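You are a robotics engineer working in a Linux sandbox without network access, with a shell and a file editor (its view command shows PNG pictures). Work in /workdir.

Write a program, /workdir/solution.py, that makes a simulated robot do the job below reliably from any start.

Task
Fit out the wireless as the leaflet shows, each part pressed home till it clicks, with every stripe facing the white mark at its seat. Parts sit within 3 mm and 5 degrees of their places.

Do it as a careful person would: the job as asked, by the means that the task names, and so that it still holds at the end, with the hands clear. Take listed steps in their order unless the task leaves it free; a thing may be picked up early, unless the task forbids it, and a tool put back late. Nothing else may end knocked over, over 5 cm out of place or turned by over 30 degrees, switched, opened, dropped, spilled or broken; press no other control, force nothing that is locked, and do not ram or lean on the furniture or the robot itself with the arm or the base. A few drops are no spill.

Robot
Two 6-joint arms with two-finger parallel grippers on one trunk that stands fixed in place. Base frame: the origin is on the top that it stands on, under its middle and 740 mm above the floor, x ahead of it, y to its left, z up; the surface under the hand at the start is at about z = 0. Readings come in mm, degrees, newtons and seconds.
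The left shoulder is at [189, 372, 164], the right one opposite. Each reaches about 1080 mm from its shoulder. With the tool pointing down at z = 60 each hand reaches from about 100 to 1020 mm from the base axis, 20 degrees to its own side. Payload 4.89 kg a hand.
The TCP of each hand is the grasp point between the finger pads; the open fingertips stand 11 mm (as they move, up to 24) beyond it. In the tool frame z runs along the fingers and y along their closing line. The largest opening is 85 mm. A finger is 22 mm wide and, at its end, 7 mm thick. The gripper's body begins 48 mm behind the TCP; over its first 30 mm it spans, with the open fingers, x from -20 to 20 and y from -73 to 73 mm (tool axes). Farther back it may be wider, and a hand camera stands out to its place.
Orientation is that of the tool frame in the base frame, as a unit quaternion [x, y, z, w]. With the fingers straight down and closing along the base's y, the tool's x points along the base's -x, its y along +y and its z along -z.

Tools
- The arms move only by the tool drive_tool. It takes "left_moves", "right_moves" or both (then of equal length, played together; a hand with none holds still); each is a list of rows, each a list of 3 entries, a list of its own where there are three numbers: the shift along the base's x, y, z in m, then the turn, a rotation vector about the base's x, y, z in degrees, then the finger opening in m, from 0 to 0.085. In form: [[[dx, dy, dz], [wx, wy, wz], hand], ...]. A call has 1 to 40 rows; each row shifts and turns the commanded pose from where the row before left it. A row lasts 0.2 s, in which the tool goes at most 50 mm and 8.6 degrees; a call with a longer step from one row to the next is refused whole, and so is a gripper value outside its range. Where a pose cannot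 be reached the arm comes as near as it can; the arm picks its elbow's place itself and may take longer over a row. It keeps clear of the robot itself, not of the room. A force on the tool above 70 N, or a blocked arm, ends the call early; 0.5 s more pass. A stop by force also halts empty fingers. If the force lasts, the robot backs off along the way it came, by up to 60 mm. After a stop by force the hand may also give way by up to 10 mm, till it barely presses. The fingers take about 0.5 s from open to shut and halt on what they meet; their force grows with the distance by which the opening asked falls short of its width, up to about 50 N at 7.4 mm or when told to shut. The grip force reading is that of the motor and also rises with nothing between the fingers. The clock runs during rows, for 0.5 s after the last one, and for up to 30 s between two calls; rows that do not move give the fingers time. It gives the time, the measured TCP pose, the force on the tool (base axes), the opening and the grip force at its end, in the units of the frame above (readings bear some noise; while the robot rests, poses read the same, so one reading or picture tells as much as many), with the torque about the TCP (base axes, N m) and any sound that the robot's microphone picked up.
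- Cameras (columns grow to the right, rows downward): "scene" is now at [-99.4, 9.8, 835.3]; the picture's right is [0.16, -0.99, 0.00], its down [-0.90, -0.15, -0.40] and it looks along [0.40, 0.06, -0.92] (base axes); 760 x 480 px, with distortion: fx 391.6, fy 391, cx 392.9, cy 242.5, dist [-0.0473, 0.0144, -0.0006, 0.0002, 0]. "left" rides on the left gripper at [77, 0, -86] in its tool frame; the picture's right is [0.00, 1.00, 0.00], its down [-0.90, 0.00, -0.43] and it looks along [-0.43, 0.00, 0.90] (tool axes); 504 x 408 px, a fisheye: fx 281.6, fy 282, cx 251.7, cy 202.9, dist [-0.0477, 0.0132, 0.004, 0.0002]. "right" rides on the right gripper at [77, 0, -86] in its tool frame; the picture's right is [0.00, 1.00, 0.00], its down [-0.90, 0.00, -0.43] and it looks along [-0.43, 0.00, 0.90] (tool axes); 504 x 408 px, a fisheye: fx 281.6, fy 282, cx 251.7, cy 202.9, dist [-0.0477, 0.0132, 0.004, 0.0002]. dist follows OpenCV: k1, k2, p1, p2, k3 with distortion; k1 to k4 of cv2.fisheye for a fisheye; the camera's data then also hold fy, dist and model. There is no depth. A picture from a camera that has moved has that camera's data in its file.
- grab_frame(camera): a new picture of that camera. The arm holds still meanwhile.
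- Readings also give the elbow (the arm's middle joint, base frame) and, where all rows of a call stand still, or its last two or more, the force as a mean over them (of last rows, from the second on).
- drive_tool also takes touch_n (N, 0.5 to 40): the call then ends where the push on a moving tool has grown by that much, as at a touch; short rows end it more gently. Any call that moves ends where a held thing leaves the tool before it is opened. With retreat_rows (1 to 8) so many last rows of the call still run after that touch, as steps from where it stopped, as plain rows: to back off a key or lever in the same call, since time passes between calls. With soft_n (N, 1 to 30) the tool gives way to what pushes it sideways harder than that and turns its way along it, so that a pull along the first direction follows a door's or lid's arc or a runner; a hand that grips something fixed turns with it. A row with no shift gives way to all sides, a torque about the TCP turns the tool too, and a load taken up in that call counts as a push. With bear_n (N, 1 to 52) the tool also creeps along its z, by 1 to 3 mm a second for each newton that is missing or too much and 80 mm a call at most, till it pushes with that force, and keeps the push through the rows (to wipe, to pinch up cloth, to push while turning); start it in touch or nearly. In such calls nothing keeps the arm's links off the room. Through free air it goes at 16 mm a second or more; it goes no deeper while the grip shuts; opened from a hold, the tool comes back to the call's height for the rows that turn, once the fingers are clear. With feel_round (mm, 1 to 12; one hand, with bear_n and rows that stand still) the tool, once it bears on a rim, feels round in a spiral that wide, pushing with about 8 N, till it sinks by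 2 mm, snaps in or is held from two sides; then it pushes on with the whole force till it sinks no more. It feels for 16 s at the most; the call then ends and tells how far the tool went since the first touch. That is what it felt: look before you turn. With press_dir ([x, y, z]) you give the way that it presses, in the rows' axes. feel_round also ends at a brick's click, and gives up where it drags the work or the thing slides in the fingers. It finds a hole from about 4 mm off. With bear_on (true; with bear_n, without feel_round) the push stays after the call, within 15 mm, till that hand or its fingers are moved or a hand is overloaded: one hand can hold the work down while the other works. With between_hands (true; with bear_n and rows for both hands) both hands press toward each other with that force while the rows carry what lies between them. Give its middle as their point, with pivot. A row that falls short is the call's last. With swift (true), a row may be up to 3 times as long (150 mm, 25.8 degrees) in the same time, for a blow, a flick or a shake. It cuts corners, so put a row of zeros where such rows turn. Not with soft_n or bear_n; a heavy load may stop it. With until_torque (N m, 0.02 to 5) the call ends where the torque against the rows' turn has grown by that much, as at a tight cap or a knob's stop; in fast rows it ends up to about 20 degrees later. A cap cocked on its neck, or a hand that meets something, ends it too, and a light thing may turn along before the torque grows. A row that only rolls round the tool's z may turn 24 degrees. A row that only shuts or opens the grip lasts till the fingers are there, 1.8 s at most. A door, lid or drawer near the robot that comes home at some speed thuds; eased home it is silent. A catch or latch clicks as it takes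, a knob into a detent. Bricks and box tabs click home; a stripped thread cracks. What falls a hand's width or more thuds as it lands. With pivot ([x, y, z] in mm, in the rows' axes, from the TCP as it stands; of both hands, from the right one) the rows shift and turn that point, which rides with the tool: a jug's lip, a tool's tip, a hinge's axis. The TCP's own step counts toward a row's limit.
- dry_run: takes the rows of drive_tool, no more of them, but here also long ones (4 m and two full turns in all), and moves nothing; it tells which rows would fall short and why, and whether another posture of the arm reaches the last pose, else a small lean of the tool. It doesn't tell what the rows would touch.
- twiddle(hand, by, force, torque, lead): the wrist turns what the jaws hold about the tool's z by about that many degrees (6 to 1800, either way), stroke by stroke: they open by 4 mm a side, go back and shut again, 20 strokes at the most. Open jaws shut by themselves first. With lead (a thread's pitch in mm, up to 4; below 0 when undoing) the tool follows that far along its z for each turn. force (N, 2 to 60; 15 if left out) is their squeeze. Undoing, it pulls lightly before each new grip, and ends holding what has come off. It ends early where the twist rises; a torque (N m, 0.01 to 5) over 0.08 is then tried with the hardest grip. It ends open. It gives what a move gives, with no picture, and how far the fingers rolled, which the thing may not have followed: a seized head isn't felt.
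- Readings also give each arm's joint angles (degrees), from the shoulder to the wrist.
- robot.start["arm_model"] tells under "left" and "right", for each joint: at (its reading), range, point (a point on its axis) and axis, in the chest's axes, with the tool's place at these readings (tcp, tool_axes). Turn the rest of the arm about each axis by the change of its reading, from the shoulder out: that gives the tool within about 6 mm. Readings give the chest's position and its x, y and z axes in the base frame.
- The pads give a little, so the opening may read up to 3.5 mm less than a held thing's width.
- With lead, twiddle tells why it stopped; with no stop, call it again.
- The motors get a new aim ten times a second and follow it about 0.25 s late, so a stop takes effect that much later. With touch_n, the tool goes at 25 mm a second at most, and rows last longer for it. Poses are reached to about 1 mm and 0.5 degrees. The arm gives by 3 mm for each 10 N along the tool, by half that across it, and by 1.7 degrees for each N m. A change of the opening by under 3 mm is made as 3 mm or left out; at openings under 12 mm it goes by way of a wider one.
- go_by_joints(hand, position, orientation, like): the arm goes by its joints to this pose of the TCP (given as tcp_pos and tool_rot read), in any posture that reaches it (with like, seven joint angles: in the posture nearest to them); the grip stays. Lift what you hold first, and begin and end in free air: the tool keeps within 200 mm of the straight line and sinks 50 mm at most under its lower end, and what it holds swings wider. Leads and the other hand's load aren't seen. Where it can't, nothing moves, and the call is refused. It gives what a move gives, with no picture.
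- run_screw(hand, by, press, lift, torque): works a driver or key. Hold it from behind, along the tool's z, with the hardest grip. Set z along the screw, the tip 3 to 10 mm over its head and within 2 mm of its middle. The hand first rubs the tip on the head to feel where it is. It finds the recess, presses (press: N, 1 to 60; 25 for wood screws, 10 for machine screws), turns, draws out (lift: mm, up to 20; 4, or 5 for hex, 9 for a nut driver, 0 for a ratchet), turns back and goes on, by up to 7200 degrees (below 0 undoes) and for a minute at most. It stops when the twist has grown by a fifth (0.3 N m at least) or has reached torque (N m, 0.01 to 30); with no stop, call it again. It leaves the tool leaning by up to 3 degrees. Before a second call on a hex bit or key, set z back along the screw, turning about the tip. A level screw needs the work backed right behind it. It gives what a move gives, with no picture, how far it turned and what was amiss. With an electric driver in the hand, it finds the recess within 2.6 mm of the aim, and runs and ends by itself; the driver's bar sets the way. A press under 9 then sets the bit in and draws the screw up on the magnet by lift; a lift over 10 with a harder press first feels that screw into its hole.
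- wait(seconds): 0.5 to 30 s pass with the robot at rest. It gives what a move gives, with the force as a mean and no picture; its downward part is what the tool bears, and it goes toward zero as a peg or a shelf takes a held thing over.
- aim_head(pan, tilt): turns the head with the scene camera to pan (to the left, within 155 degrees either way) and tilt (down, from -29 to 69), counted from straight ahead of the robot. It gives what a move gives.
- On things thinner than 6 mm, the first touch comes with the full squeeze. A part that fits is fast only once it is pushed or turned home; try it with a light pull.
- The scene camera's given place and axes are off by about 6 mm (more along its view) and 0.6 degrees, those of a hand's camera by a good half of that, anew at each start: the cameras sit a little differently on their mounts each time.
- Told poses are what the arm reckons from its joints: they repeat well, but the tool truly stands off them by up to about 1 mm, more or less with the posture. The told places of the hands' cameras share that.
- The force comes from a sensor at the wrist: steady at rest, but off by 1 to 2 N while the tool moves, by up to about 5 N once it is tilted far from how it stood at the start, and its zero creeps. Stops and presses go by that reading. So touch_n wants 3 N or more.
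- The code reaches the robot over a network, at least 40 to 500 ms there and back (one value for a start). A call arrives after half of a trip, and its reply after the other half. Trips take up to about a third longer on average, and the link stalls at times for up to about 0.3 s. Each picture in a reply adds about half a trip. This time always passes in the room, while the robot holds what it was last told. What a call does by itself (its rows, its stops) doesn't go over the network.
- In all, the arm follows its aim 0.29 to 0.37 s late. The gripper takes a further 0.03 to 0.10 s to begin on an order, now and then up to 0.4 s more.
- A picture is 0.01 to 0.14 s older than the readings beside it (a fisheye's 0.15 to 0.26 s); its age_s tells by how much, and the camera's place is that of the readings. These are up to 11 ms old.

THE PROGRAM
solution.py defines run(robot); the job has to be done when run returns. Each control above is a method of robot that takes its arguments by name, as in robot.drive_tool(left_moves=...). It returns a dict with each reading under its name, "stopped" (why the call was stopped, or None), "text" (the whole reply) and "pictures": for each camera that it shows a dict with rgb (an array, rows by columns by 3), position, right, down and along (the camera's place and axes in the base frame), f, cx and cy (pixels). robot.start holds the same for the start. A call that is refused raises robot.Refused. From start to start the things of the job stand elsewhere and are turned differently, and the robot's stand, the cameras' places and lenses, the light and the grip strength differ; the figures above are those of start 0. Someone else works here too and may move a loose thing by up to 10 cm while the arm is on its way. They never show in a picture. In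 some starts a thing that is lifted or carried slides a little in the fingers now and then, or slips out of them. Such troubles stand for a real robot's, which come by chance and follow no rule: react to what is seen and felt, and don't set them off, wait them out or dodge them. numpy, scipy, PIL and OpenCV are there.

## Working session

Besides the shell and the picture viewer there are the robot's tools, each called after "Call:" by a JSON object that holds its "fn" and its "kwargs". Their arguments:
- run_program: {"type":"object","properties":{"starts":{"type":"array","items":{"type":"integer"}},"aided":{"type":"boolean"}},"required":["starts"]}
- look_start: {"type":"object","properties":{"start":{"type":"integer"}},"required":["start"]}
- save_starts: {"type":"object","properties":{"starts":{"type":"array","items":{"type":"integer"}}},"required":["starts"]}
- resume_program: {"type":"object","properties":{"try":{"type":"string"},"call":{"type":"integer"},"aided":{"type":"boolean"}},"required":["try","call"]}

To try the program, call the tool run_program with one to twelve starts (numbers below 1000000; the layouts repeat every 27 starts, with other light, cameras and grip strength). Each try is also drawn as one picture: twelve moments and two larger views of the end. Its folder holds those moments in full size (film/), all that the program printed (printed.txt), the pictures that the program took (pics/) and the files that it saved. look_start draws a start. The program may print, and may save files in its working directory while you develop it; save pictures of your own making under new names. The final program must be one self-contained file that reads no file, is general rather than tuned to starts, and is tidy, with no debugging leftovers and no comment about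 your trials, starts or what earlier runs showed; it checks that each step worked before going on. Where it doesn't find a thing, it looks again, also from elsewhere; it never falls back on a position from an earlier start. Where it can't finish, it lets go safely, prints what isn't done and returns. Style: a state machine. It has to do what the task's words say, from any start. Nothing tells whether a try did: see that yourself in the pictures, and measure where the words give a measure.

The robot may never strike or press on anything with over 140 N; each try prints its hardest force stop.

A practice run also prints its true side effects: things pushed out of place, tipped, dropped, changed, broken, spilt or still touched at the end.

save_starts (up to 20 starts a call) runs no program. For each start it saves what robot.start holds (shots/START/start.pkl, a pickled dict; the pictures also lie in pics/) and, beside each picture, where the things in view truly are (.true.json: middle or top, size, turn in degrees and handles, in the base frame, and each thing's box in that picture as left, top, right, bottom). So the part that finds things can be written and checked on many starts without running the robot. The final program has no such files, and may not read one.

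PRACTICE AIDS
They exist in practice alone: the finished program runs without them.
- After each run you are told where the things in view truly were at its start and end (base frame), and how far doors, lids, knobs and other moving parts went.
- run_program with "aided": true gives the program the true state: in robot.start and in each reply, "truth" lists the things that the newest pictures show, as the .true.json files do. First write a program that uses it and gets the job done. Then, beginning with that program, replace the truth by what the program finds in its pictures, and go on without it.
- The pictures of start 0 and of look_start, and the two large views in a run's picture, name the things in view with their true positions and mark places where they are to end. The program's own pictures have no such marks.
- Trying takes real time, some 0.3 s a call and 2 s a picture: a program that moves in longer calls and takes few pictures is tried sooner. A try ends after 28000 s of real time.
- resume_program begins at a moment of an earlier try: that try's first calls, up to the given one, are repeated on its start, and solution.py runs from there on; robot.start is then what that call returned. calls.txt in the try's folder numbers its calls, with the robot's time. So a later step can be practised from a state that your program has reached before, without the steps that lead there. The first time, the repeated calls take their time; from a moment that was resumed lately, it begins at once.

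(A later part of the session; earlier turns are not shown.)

```bash
cd /workdir && ls && ls dev && cat dev/force.py
```

```text
__pycache__
build.py
dev
final_037.py
mont.py
pics
runs
shots
solution.py
src
start0
v
an_dry.py
an_dry2.py
calib.pkl
camx.py
canfit.py
cl.py
clearset.py
coils.py
collect1.py
dropstudy.py
ds.py
ed.py
exp_base.py
exp_dry3.py
fallenset.py
findset.py
force.py
force_drop.txt
force_flip.txt
force_free.txt
force_old.txt
force_recover.txt
force_setdown.txt
fuzz.py
harness.py
herr.py
holdset.pkl
holdset.py
kin0.py
mock.py
mocktest.py
mockturn.py
odd.py
poses.pkl
refall.py
resurvey.py
rl.py
show.py
slides.py
snap.py
stripe_set.py
summ.py
t1.py
t2.py
world.py
yerr.py
rng = np.random.default_rng(ST)
job.to_do = [STEPS[i] for i in (4, 9, 10, 11)]
dropped, freed = [], []
def drop(job=job, rng=rng):
    Job.now = 'drop'
    body, hold, b = job.body, job.hold, job.bench; arm, kind = hold.arm, hold.kind
    goals = []
    for _ in range(400):
        pose = shift([*rng.uniform([220, -400], [480, 400]), 75]) @ turn(Z * rng.uniform(-180, 180)) @ frame(0 * Z, -Z) @ turn(Y * rng.choice([-1, 1]) * rng.uniform(55, 70))
        if not 25 < min(s.distance(pose[:3, 3] * [1, 1, 0] + 15 * Z) for s in b.things()) < 45: continue
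        q = arm.reach(pose)
        if arm.fits(q, b.solids(), 12)[0]: goals.append((arm, pose))
    if goals: body.travel_to_any(iter(goals))
    let_go(body, arm, 30); body.run_rows(arm, [], rest=4)
    raise Trouble(f'FORCED DROP {kind.name} {np.round(kind.middle(hold.place))}')
_carry = Job.carry_on
def carry_on(self, drop=drop, dropped=dropped, _carry=_carry, freed=freed):
    if self.only_moving: freed.append(self.step); print('   MOVING with', round(self.grip.width), np.round(self.grip.tool[:3, 1:3].T, 2).tolist())
    if self.step in dropped or self.only_moving or self.step.fetches or self.step.kind.lies: return _carry(self)
    dropped.append(self.step); return drop
Job.carry_on = carry_on
_tg, _fg = turning_grips, freeing_grips
def tg(part, job=job, freed=freed, _tg=_tg, _fg=_fg, ST=ST):
    if job.step in freed: return _tg(part)
    return [g for g in _fg(part.kind) if ST % 4 == 0 or abs(g.tool[2, 1]) > .9]
import sys as _s; _G = Job.run.__globals__; _G['turning_grips'] = tg
_pass = pass_on; fails = []
def po(body, hold, grips, to_top, _pass=_pass, fails=fails):
    if len(fails) < 3: fails.append(1); raise Shifted('FORCED shifted')
    return _pass(body, hold, grips, to_top)
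_G['pass_on'] = po
_ff = Lookout.find_fallen
def ff(self, part, views, area, blank, _ff=_ff):
    _ff(self, part, views, area, blank)
    name = {'can': 'screening can', 'dial': 'tuning dial', 'knob': 'fluted knob'}.get(part.kind.name, part.kind.name)
    print('   FALLEN', part.kind.name, None if part.pose is None else (np.round(part.middle), round(angle_between(part.pose[:3, 2], Z)), part.astray, part.toppled), 'TRUE', [(t['centre'], t['tilt']) for t in Job.truth if t['name'] == name])
Lookout.find_fallen = ff
_fin = Job.finish
def fin(self, _fin=_fin, todo=list(job.to_do)):
    self.done += [s for s in STEPS if s not in todo]; return _fin(self)
Job.finish = fin
Job.plan_ahead = lambda self: self.next_step
```

```bash
cd /workdir && wc -l src/* && cat build.py && cat src/m_job.py
```

```text
   113 src/a_base.py
   199 src/c_arm.py
   130 src/d_camera.py
   377 src/e_motion.py
   114 src/f_sight.py
   100 src/g_case.py
   345 src/h_parts.py
   244 src/i_bench.py
    61 src/ia_fallen.py
   224 src/j_grips.py
   158 src/k_lookout.py
   225 src/l_hands.py
   593 src/m_job.py
  2883 total
"""build.py final | build.py dev [ONLY list]"""
import glob,sys
text=''.join(open(p).read() for p in sorted(glob.glob('/workdir/src/*.py')))
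if sys.argv[1]=='final': text=''.join(l for l in text.splitlines(True) if '# DEV' not in l)
else: text+='\nONLY = '+(sys.argv[2] if len(sys.argv)>2 else 'None')+'\n'+open('/workdir/dev/harness.py').read()
open('/workdir/solution.py','w').write(text.rstrip()+'\n')


# ---------------------------------------------------------------- the job

@dataclass
class Step:
    """A part and its seat, as the leaflet shows them."""
    kind: Kind
    place: str
    foot: tuple  # where the part's foot ends, in the case's frame
    entry: float  # how far above that it first meets its seat
    fetches: Part = None  # if the step is only to bring this part nearer

    @property
    def seat(self):
        return shift(self.foot)


def plug_step(kind, place, socket):
    return Step(kind, place, (*SOCKETS[socket], SOCKET_TOP - BASE_LOW), BASE_LOW)


STEPS = [plug_step(RED, "V1", 0), plug_step(GOLD, "V2", 1), plug_step(GREY, "V3", 2),
         plug_step(BLUE, "V5", 4), plug_step(CLEAR, "V4", 3),
         plug_step(GREEN, "LONG", 5), plug_step(ORANGE, "MEDIUM", 6),
         Step(CAN, "LONG", (*SOCKETS[5], PLATE), 67), Step(CAN, "MEDIUM", (*SOCKETS[6], PLATE), 67),
         Step(DIAL, "its shaft", (*SHAFTS[0], 54), 12),
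         Step(KNOB, "VOLUME", (*SHAFTS[1], 54), 12), Step(KNOB, "TONE", (*SHAFTS[2], 54), 12)]
MOST_TROUBLES = 10  # for one step
IN_SEAT = 4.5  # a part that comes this near to its seat has surely gone in
MAYBE_IN_SEAT = 9.5  # one that is stopped up to here may have, if it has slid down in the fingers
DETENT = 1.5  # how far above its seat a part stands before the click
KEY_PLAY = 15.7  # how far a plug turns to each side in its socket before the click
KEY_DOUBT = 1.5  # how far off the feel of one end of that play may be


class Job:
    """The state machine: each state is a method that returns the next one."""

    def __init__(self, robot):
        self.bench = Bench()
        self.body = Body(robot, self.bench)
        self.lookout = Lookout(self.body, self.bench)
        self.bench.parts = [Part(step.kind) for step in STEPS]
        self.to_do, self.done, self.fetched = list(STEPS), [], []
        self.step = self.part = self.hold = self.arm = self.grip = None
        self.last_seen = self.seat_tool = self.free_force = self.trouble = self.stuck = None
        self.only_moving = self.surely_in = self.has_swung = False
        self.troubles = self.searches = self.moves = self.misses = 0
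        self.empty_places, self.fallen = [], set()  # places where a part was not; kinds that may rest in any way

    def run(self):
        state = self.start
        while state:
            try:
                state = state()
            except (Trouble, self.body.robot.Refused) as trouble:
                print(f"{state.__name__}: {trouble}")
                self.troubles += 1
                if isinstance(trouble, Lost):
                    self.lose_part()
                self.trouble, self.stuck = trouble, state
                state = self.finish if self.troubles > MOST_TROUBLES + 5 else self.recover

    # -- getting to know the bench

    def start(self):
        for arm in self.body.arms:
            self.bench.make_room_for(arm.balls()[0])
            self.body.glide(arm, shift(Z * (SURVEY_HEIGHT - arm.pose[2, 3])) @ arm.pose)
        return self.survey

    def survey(self):
        bench = self.bench
        views = self.lookout.tour()
        score, (x, y, yaw) = Map(views, PLATE, WHOLE_BENCH, 5).best(CASE_PATTERN, 15, np.arange(0, 360, 8))
        if score < 0.5:
            raise Trouble("the case was not found")
        bench.case = upright([x, y, 0], yaw)
        bench.find_fixtures(views, FIXTURES[:1])
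        bench.unexplored = bench.unexplored[LEAFLET in bench.fixtures:]
        views += self.lookout.calibrate()
        bench.find_fixtures(views, FIXTURES)
        bench.find_parts(views, WITHIN_REACH, bench.parts)
        bench.unexplored = bench.unexplored[:-1]
        return self.plan_ahead

    def plan_ahead(self):
        """Seated valves may bar an arm's swing; a part that would then be hard to reach is fetched first."""
        bench, arms = self.bench, self.body.arms
        for arm in arms:
            arm.find_stop([solid for step in STEPS for solid in step.kind.solids(bench.case @ step.seat)])
        for step, part in zip(STEPS, bench.parts):
            if part.pose is not None and part not in self.fetched and max(arm.stop for arm in arms) > JOINT_LOW[0]:
                above = frame(part.middle, -Z) @ spins([0, 90])
                if not any(arm.at_ease(arm.reach(above), 8).any() for arm in arms):
                    self.to_do.insert(0, replace(step, fetches=part))
                    self.fetched.append(part)
        return self.next_step

    def next_step(self):
        if not self.to_do:
            return self.finish
        self.step = step = self.to_do.pop(0)
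        self.troubles = self.searches = self.moves = self.misses = 0
        self.empty_places, self.has_swung = [], False
        self.body.forget_shunned()
        self.body.left.caution = self.body.right.caution = 0.0
        if step.kind is CAN and not step.fetches and step.place not in [coil.place for coil in self.done]:
            return self.next_step
        seat = transform(self.bench.case, step.foot)
        self.part = step.fetches or min((part for part in self.bench.loose_parts() if part.kind is step.kind),
                                        key=lambda part: part.distance(seat) + 2000 * (part.pose is None))
        self.last_seen = seat if self.part.pose is None else self.part.middle
        return self.approach

    def lose_part(self):
        if self.part.pose is not None:
            self.last_seen = self.part.middle
            self.empty_places.append(cylinder(shift(self.last_seen), -30, 30, 25))
        self.part.pose = None

    def note_fall(self, point):
        """The part may have come to rest in any way, somewhere round this point."""
        self.part.pose = self.part.seat = self.hold = None
        self.last_seen, self.searches = point, 0
        self.fallen.add(self.part.kind)

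    def search(self):
        """Looks for the part round where it was last seen, and after that all over the bench."""
        bench, lookout, self.searches = self.bench, self.lookout, self.searches + 1
        if self.searches % 2:
            target, area = np.append(self.last_seen[:2], PLATE), area_round(self.last_seen, 230)
            views = [lookout.view_of(target, [290])]
            self.check_case(views[0])
            bench.find_parts_near(views[0], self.last_seen, 230, self.empty_places)
            views += lookout.views_round(target, 290) if self.part.kind in self.fallen else []
        else:
            self.raise_hands()
            views, area = lookout.tour(), WITHIN_REACH
            lookout.find_case_again()
            bench.find_fixtures(views, FIXTURES)
            bench.find_parts(views, area, bench.loose_parts(), self.empty_places)
            if self.part.pose is None:
                self.fallen.add(self.part.kind)
        if self.part.kind in self.fallen:
            lookout.find_fallen(self.part, views, area, self.empty_places)
        if not self.searches % 2:
            self.empty_places = []
            if self.part.pose is None:
                raise Trouble(f"the {self.part.kind.name} was not found")
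        return self.approach

    def check_case(self, view):
        """Makes sure of the case's place. Returns whether it is where it was."""
        stayed = self.lookout.case_stayed(view, self.hold.kind.solids(self.hold.place) if self.hold else ())
        if not stayed:
            self.lookout.find_case_again()
        return stayed

    # -- picking up

    @property
    def hover(self):
        """How far above its seat a part clears all that stands on the case."""
        tops = [part.seat[2, 3] + part.kind.length for part in self.bench.parts if part.seat is not None]
        return max(tops + [SOCKET_TOP + 20]) + 32 - self.step.foot[2]

    def seatings(self, arm, held, width, any_yaw, gap=2.0):
        """Tool poses that seat a part which is held so, and the cost of each."""
        tools = self.bench.case @ self.step.seat @ spins(range(0, 360, 10) if any_yaw else [0]) @ inverse(held)
        return tools, seat_costs(arm, self.bench, tools, width, self.hover, gap)

    def can_seat(self, arm, grip, any_yaw, gap=2.0):
        """Whether the arm can seat a part that it holds so, even if that turns out to be turned a little."""
        helds = inverse(grip.tool) @ spins([0] if any_yaw else [0, -6, 6])
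        return all(np.isfinite(self.seatings(arm, held, grip.width, any_yaw, gap)[1]).any() for held in helds)

    def plan_pick(self):
        """An arm and a grip that lead on to the seat, or else ones that bring the part into the open."""
        part, kind, arms = self.part, self.part.kind, self.body.arms
        best = partial(plan_pick, bench=self.bench, part=part, favoured=self.grip)
        if self.step.fetches or part.mouth_unknown or part.toppled:
            plan = None
        elif kind.lies:
            givers = [arm for arm in arms if self.can_seat(arm.other, top_grip(kind, 0), True)]
            plan = givers and best(givers, grips=pick_grips(kind, True, self.has_swung))
        else:
            seats, grips = partial(self.can_seat, any_yaw=not kind.striped), pick_grips(kind, True)
            plan = best(arms, grips=grips, useful=partial(seats, gap=6.0)) or best(arms, grips=grips, useful=seats)
        self.only_moving = not plan
        if plan:
            return plan
        usual = turning_grips(part) if part.toppled else pick_grips(kind, False)
        for freeing, gap in ((False, 2.0), (False, -1.5), (True, 2.0), (True, -1.5), (False, -5.0), (True, -5.0)):
            plan = best(arms, grips=freeing_grips(kind) if freeing else usual, least_gap=gap)
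            if plan:
                return plan
        self.body.forget_shunned()
        raise Lost(f"no grip on the {kind.name}")

    def go_over_part(self):
        """Brings a hand over the part, for the best grip to which there is a way."""
        for _ in range(4):
            self.arm, self.grip = self.plan_pick()
            goal = self.part.pose @ self.grip.tool
            self.body.set_opening(self.arm, self.grip.opening)
            with contextlib.suppress(NoWay):
                return self.body.travel(self.arm, goal @ shift(-Z * APPROACH), rest=3, then=goal)
        raise NoWay(f"no free way to the {self.part.kind.name}")

    def approach(self):
        """Has a close look at the part from where its grip begins; in case of doubt, also from above."""
        bench, part = self.bench, self.part
        if part.pose is None:
            return self.search
        if part.mouth_unknown and not (self.step.fetches or part.astray):
            self.lookout.find_mouth(part)
        self.go_over_part()
        view = self.body.look(self.arm)
        if part not in bench.find_parts_near(view, part.middle) or not part.shows_in(view, SURELY):
            if part not in bench.find_parts_near(self.lookout.view_of(part.middle, [280]), part.middle):
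                raise Lost(f"the {part.kind.name} is not where it was")
            self.go_over_part()
        return self.grasp

    def grasp(self):
        body, part, kind = self.body, self.part, self.part.kind
        was_only_moving = self.only_moving
        arm, grip = self.plan_pick()
        goal = part.pose @ grip.tool
        above = goal @ shift(-Z * APPROACH)
        move, rotvec = np.linalg.norm(difference(arm.pose, above), axis=1)
        if arm is not self.arm or move > 45 or rotvec > 35 or self.only_moving > was_only_moving:
            self.moves += 1
            if self.moves > 3:
                self.moves = 0
                raise Trouble(f"the {kind.name} is seen at another place each time")
            return self.approach
        body.set_opening(arm, grip.opening)
        body.glide(arm, above)
        body.glide(arm, goal @ shift(-Z * 45), rest=1)
        if body.feel(arm, goal, 6) and np.linalg.norm(arm.pose[:3, 3] - goal[:3, 3]) > 3:
            self.miss(arm, goal, f"a finger met something beside the {kind.name}")
        self.hold = take(body, arm, kind, grip, not kind.lies)
        if self.hold is None:
            self.miss(arm, goal, f"the fingers missed the {kind.name}")
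        if part.astray and body.feel(arm, goal @ shift(-Z * 20), 7):
            self.hold = None
            let_go(body, arm, 12)
            raise Lost(f"what was taken for the {kind.name} does not come up")
        self.last_seen, part.pose = part.middle, None
        body.glide(arm, above, rest=3)
        if self.look_at_hold() < PLAINLY and kind.lies:
            body.glide(arm, shift(Z * 50) @ above)
            return self.find_in_hand
        return self.carry_on()

    def miss(self, arm, goal, why):
        """A grip has failed: it is not tried again, and each third time the part is looked for elsewhere."""
        arm.shunned.append(joint_angles(arm.hand, goal)[0])
        self.misses += 1
        raise Trouble(why) if self.misses % 3 else Lost(why)

    def carry_on(self):
        """The state that comes next for a part in the hand."""
        hold = self.hold
        if self.only_moving:
            return self.lay_down
        if not hold.kind.lies:
            return self.come_over_seat
        if not hold.from_top:
            return self.pass_to_top
        return self.measure if angle_between(hold.pose[:3, 2], -Z) < 15 else self.pass_back

    def look_at_hold(self):
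        """Has the hand's own camera tell how it holds the part. Returns how plainly it shows."""
        hold, view = self.hold, self.body.look(self.hold.arm)
        if hold.kind.lies:
            return hold.refit([view], (1, 1, 4, 3, 3), np.outer([-12, 12, -24, 24], Z))
        score = hold.refit([view], (1.5, 1.5, 0.7, 0.5, 0.5), np.outer([-6, 6], hold.pose[0, :3]))
        if hold.kind is DIAL:
            hold.pose = inverse(hold.arm.pose) @ dial_turned(view, hold.place)[0]
        return score

    def find_in_hand(self):
        axis = self.hold.pose[:3, 2]
        find_in_hand(self.body, self.hold)
        self.has_swung |= angle_between(self.hold.pose[:3, 2], axis) > 20
        return self.carry_on()

    # -- from hand to hand

    def pass_part(self, grips, to_top):
        giver = self.hold.arm
        self.hold = pass_on(self.body, self.hold, grips, to_top)
        self.body.glide(giver, giver.pose @ shift(-Z * APPROACH), rest=1)

    def pass_to_top(self):
< truncated lines 320-321 >
...r
        side = bearing(inverse(hold.pose)[:3, 2])
        grips = [top_grip(hold.kind, side + roll) for roll in range(0, 360, 30)]
        for grip, roll in zip(grips, range(0, 360, 30)):
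            grip.cost = 4 * abs(np.cos(np.radians(roll)))
        if hold.stripe_known:
            grips = [grip for grip in grips if self.can_seat(taker, grip, False)]
        self.pass_part(grips, True)
        return self.measure

    def pass_back(self):
        """The other hand takes the part by its foot, so that it can be taken anew or laid down."""
        kind, ways = self.hold.kind, itertools.product(range(0, 360, 30), (False, True))
        self.pass_part([cross_grip(kind, foot_height(kind), side, flip) for side, flip in ways], False)
        return self.lay_down if self.only_moving or self.troubles > MOST_TROUBLES else self.pass_to_top

    def measure(self):
        measure(self.body, self.hold)
        self.body.forget_shunned()
        return self.come_over_seat

    def lay_down(self):
        """Lays the part on free wood."""
        body, hold, arm = self.body, self.hold, self.hold.arm
        if hold.from_top and hold.kind.lies:
            return self.pass_back
        places = plan_resting(arm, self.bench, hold.kind, hold.pose, self.last_seen)
        body.travel_to_any((arm, shift(Z * APPROACH) @ place @ inverse(hold.pose)) for place in places)
        body.feel(arm, shift(-Z * (APPROACH + 6)) @ arm.pose, 4)
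        self.part.pose, self.hold = hold.kind.resting(*hold.kind.place_of(hold.place)), None
        self.part.mouth_known = False
        let_go(body, arm, 16)
        body.glide(arm, arm.pose @ shift(-Z * APPROACH))
        body.forget_shunned()
        self.troubles += 1
        if self.step.fetches or self.troubles > MOST_TROUBLES:
            return self.next_step
        if not hold.kind.lies:
            self.note_fall(self.part.middle)
        return self.approach

    def set_down(self):
        """Lowers the part by feel, however it sits in the hand, and lets it go; if there is a way, on free wood."""
        body, arm, solids = self.body, self.hold.arm, self.bench.solids()
        tools = free_places(self.bench, self.last_seen) @ frame(Z * 160, -Z)
        q = arm.reach(tools, -140)
        roomy = in_order(arm.travel_cost(q), lambda batch: arm.fits(q[batch], solids, TRANSIT_GAP))
        with contextlib.suppress(NoWay):
            body.travel_to_any((arm, tools[i]) for i in roomy)
        body.feel(arm, shift(-Z * arm.pose[2, 3]) @ arm.pose, 4)
        self.note_fall(arm.pose[:3, 3].copy())
        let_go(body, arm, 16)
        self.raise_hands()
        return self.approach if self.troubles <= MOST_TROUBLES else self.next_step

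    # -- seating

    def come_over_seat(self):
        body, hold, arm = self.body, self.hold, self.hold.arm
        tools, costs = self.seatings(arm, hold.pose, hold.width, not hold.kind.striped)
        if not np.isfinite(costs).any():
            self.troubles += 1
            return self.pass_back if hold.kind.lies else self.lay_down
        self.seat_tool = inverse(self.bench.case) @ tools[costs.argmin()]
        body.travel(arm, self.over_seat(self.hover), rest=3, then=self.over_seat(0))
        if not self.check_case(body.look(arm)):
            self.troubles += 1
            return self.come_over_seat if self.troubles <= MOST_TROUBLES else self.recover
        return self.lower

    def over_seat(self, height):
        return shift(Z * height) @ self.bench.case @ self.seat_tool

    def height_over_seat(self):
        return self.hold.arm.pose[2, 3] - self.over_seat(0)[2, 3]

    def lower(self):
        """Lowers the part by feel till it stands in its seat."""
        body, arm, name, entry = self.body, self.hold.arm, self.hold.kind.name, self.step.entry
        if body.feel(arm, self.over_seat(entry + 12), 7):
            raise Trouble(f"the {name} met something above its seat")
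        body.run_rows(arm, [], rest=1)
        if not self.lookout.case_stayed(body.look(arm), self.hold.kind.solids(self.hold.place)) and self.troubles < 2:
            raise Trouble("the case is not where it was")
        body.settle(arm, self.over_seat(entry + 12))
        body.heard, self.free_force, self.surely_in = "", arm.force, False
        for _ in range(3):
            height = self.height_over_seat()
            body.feel(arm, shift(-Z * (height + 4)) @ arm.pose, 5)
            print('touch at', round(self.height_over_seat(), 1), arm.force, body.heard)  # DEV
            if body.clicked() or not IN_SEAT < self.height_over_seat() < height - 1:
                break
        if body.clicked():
            return self.press
        on_rim = self.height_over_seat() > (MAYBE_IN_SEAT if self.hold.kind.lies else IN_SEAT)
        return self.feel_round if on_rim else self.align

    def feel_round(self):
        """Feels for the seat round where the part has met its rim."""
        body, arm, height = self.body, self.hold.arm, self.height_over_seat()
        body.run_rows(arm, [], rest=3, bear_n=10, feel_round=6, press_dir=[0, 0, -1])
        print('felt', round(self.height_over_seat(), 1), np.round(arm.pose[:2, 3] - self.over_seat(0)[:2, 3], 1), body.heard)  # DEV
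        if body.clicked():
            return self.press
        if self.hold.kind is CAN and self.height_over_seat() > self.step.entry - 5:
            self.only_moving = True  # it may be the wrong way up, so it is laid down and looked at anew
        if self.height_over_seat() > MAYBE_IN_SEAT:
            raise Trouble(f"the {self.hold.kind.name} does not go in")
        self.surely_in = self.height_over_seat() < height - 5
        return self.align

    def align(self):
        """Turns the stripe to the mark; after the click that can't be done."""
        self.surely_in |= self.height_over_seat() < IN_SEAT or self.hold.kind is CAN
        if self.hold.kind.striped:
            self.body.ease_off(self.hold.arm, self.free_force)
            return self.centre_key if self.hold.kind.plugs else self.turn_dial
        return self.press

    def centre_key(self):
        """Feels how far the plug's key lets it turn to each side, and turns it to the middle of that play."""
        body, arm = self.body, self.hold.arm
        axis, start, solids = transform(self.bench.case, self.step.foot), arm.pose, self.bench.solids()
        axis[:2] += (arm.pose - self.over_seat(0))[:2, 3]

        def turned():
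            return difference(start, arm.pose)[1][2]

        middles, middle = [], 0.0
        for way in (1, -1):
            turns = spins(middle + way * np.array([0, 7, 14, 21]))
            q = joint_angles(arm.hand, shift(axis) @ turns @ shift(-axis) @ start)
            if not np.all(np.ptp(q, 0) < 60) or not arm.fits(q, solids, 1.0, hand_balls(arm.width)).all():
                continue
            if not body.swivel(arm, axis, middle + 9 * way - turned(), 3.0, rest=1, until_torque=0.3):
                body.swivel(arm, axis, -4 * way, rest=2)
            if body.swivel(arm, axis, 15 * way, 0.4, rest=1, until_torque=0.3):
                raise Trouble(f"the {self.hold.kind.name}'s key is not in its keyway")
            middles.append(turned() - way * KEY_PLAY)
            middle, self.surely_in = np.mean(middles), True
            print('key', round(turned(), 1), np.round(arm.force - self.free_force, 1))  # DEV
        print('keymid', round(middle, 1))  # DEV
        if middles and np.ptp(middles) > 9:
            raise Trouble(f"the {self.hold.kind.name} has turned in the fingers")
        doubt = KEY_DOUBT / max(len(middles), 1)
        body.swivel(arm, axis, middle - np.clip(middle, -doubt, doubt) - turned(), rest=3)
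        return self.press

    def bear_on_skirt(self):
        """Takes the dial anew with the fingertips on its skirt; if it slid under the push, it would also roll."""
        body, hold, arm = self.body, self.hold, self.hold.arm
        place = hold.place
        place[2, 3] = self.step.foot[2] + DETENT
        lowest = bounds(place_balls(arm.pose, hand_balls(hold.width)))[0][0, 2]
        let_go(body, arm, 6)
        body.run_rows(arm, [(Z * (place[2, 3] + SKIRT - 1 - lowest) / 3, np.zeros(3))] * 3, rest=1)
        body.set_opening(arm, 0)
        hold.pose = inverse(arm.pose) @ place
        arm.load = hold.kind.balls(hold.pose)
        print('skirt', round(lowest - place[2, 3] - SKIRT, 1), np.round(arm.force - self.free_force, 1), body.heard)  # DEV

    def turn_dial(self):
        """Turns the dial on its shaft till the hand's camera shows its stripe at the mark."""
        if self.surely_in:
            self.bear_on_skirt()
        for _ in range(4):
            self.look_at_hold()
            off = wrap(bearing(self.bench.case[:3, 0]) - bearing(self.hold.place[:3, 0]))
            print('align', round(off, 1))  # DEV
            if abs(off) < 1.2 or self.body.clicked():
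                return self.press
            self.body.swivel(self.hold.arm, self.hold.place[:3, 3], off, rest=3)
        raise Trouble("the dial does not turn to its mark")

    def press(self):
        """Presses the part home and lets it go."""
        body, arm = self.body, self.hold.arm
        if not body.push_home(arm, self.free_force, 2.5) and not self.surely_in:
            raise Shifted(f"the {self.hold.kind.name} does not click")
        self.part.seat, self.hold, self.arm = self.step.seat, None, arm
        let_go(body, arm, RELEASE)
        body.glide(arm, shift(Z * 85) @ arm.pose, rest=1)
        return self.inspect if body.clicked() else self.tamp

    def tamp(self):
        """Presses on the top of a part that stands in its seat, with the fingers shut."""
        body, arm, kind = self.body, self.arm, self.part.kind
        tools, costs = self.seatings(arm, inverse(frame(Z * (kind.length + fingertip(0) + 12), -Z)), 0, True)
        above = tools[costs.argmin()]
        body.set_opening(arm, 0)
        body.travel(arm, shift(Z * 40) @ above)
        body.feel(arm, shift(-Z * 18) @ above, 5)
        body.push_home(arm, self.free_force, 6.0)
        body.glide(arm, shift(Z * 60) @ above)
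        body.set_opening(arm, 40)
        return self.inspect

    def inspect(self):
        """Checks the click, the seat and the stripe. A part that has neither clicked nor shows there has fallen."""
        name, turned = self.part.kind.name, self.look_at_seat()
        if not self.body.clicked():
            if turned is None:
                self.note_fall(transform(self.bench.case, self.step.foot))
                raise Trouble(f"the {name} is not in its seat")
            print(f"Not done: the {name} has not clicked at {self.step.place}")
        if turned is not None and abs(turned) > 5:
            print(f"Not done: the {name}'s stripe is {abs(turned):.0f} degrees off its mark")
        self.done.append(self.step)
        return self.plan_ahead

    def look_at_seat(self):
        """Looks at the seated part, if possible from the side of its mark.

        Returns by how much its stripe is off the mark, or None if no view shows the part there.
        """
        kind, part = self.part.kind, self.part
        for sides in ((0, -20, 20), (-50, 50), (120, 180, 240)):
            pose = self.bench.case @ part.seat
            leans = (50, 40, 25) if kind.lies else (10, 20, 30)
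            sights = np.concatenate([leaning(lean, bearing(-pose[:3, 1]) + np.array(sides)) for lean in leans])
            try:
                view = self.lookout.view_of(transform(pose, Z * min(35, kind.length)), [190, 230], sights,
                                            np.repeat([0, 300, 900], len(sides)))
            except NoWay:
                continue
            self.check_case(view)
            pose = self.bench.case @ part.seat
            fitted, share = fit_outline(kind, [(view, WORLD)], pose, (1, 1, 3, 1, 1))
            print('inspect', kind.name, round(share, 2), np.round((inverse(pose) @ fitted)[:3, 3], 1), round(stripe_off(kind, view, fitted), 1))  # DEV
            if share > 0.3:
                return stripe_off(kind, view, fitted)
        return None

    # -- when something goes wrong, and at the end

    def raise_hands(self):
        """Draws each hand that stands low back along its fingers, or straight up from the case."""
        for arm in self.body.arms:
            if solid_gap(arm.balls()[:, ALL_LINKS:], self.bench.solids())[0] < TRANSIT_GAP:
                near_case = case_solids(self.bench.case)[0].distance(arm.pose[:3, 3] * [1, 1, 0]) < 0
                self.body.glide(arm, shift(Z * self.hover if near_case else -arm.pose[:3, 2] * APPROACH) @ arm.pose)

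    def recover(self):
        body, hold = self.body, self.hold
        body.run_rows(body.left, [], rest=2)
        if hold and not len(hold.arm.load):
            self.note_fall(hold.kind.middle(hold.place))
        for arm in body.arms:
            if self.stuck in (self.measure, self.find_in_hand):  # the next look is to have another background
                arm.shunned.append(arm.q)
            if arm.opening == 0 and not (self.hold and self.hold.arm is arm):
                let_go(body, arm, 12 if arm.width > 10 else 40)
        if self.step is None:
            return self.survey if self.troubles <= MOST_TROUBLES else self.finish
        self.raise_hands()
        if self.hold is None and self.troubles > MOST_TROUBLES:
            return self.next_step
        if self.part.seat is not None:
            return self.inspect if body.clicked() else self.tamp
        if self.hold is None:
            return self.approach
        if isinstance(self.trouble, Shifted) and self.troubles <= MOST_TROUBLES:
            self.only_moving |= self.troubles % 3 == 0
            return self.find_in_hand if hold.kind.lies else self.lay_down
        if self.troubles > MOST_TROUBLES + 2 or isinstance(self.trouble, NoWay) and self.stuck == self.lay_down:
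            return self.set_down
        fell_short = any(arm.caution for arm in body.arms)
        no_pass = isinstance(self.trouble, NoWay) and self.stuck == self.pass_to_top and not fell_short
        if self.troubles > MOST_TROUBLES or self.troubles % 3 == 0 or no_pass:
            return self.lay_down
        if not hold.kind.lies:
            self.look_at_hold()
        return self.carry_on()

    def finish(self):
        """Sets down what is still held, takes the hands clear and tells what is not done."""
        try:
            if self.hold:
                self.set_down()
            self.raise_hands()
            for arm in self.body.arms:
                with contextlib.suppress(NoWay):
                    self.body.travel(arm, shift(Z * max(SURVEY_HEIGHT - arm.pose[2, 3], 0)) @ arm.pose)
        except (Trouble, self.body.robot.Refused) as trouble:
            print(f"finish: {trouble}")
        for step in STEPS:
            if step not in self.done:
                print(f"Not done: {step.kind.name} at {step.place}")
        return None


def run(robot):
    Job(robot).run()
```

```bash
cd /workdir && python3 build.py dev && python3 -m py_compile solution.py && ls dev/force.py && free -m
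```

```text
dev/force.py
               total        used        free      shared  buff/cache   available
Mem:            3984         390        3162          13         708        3594
Swap:              0           0           0
```

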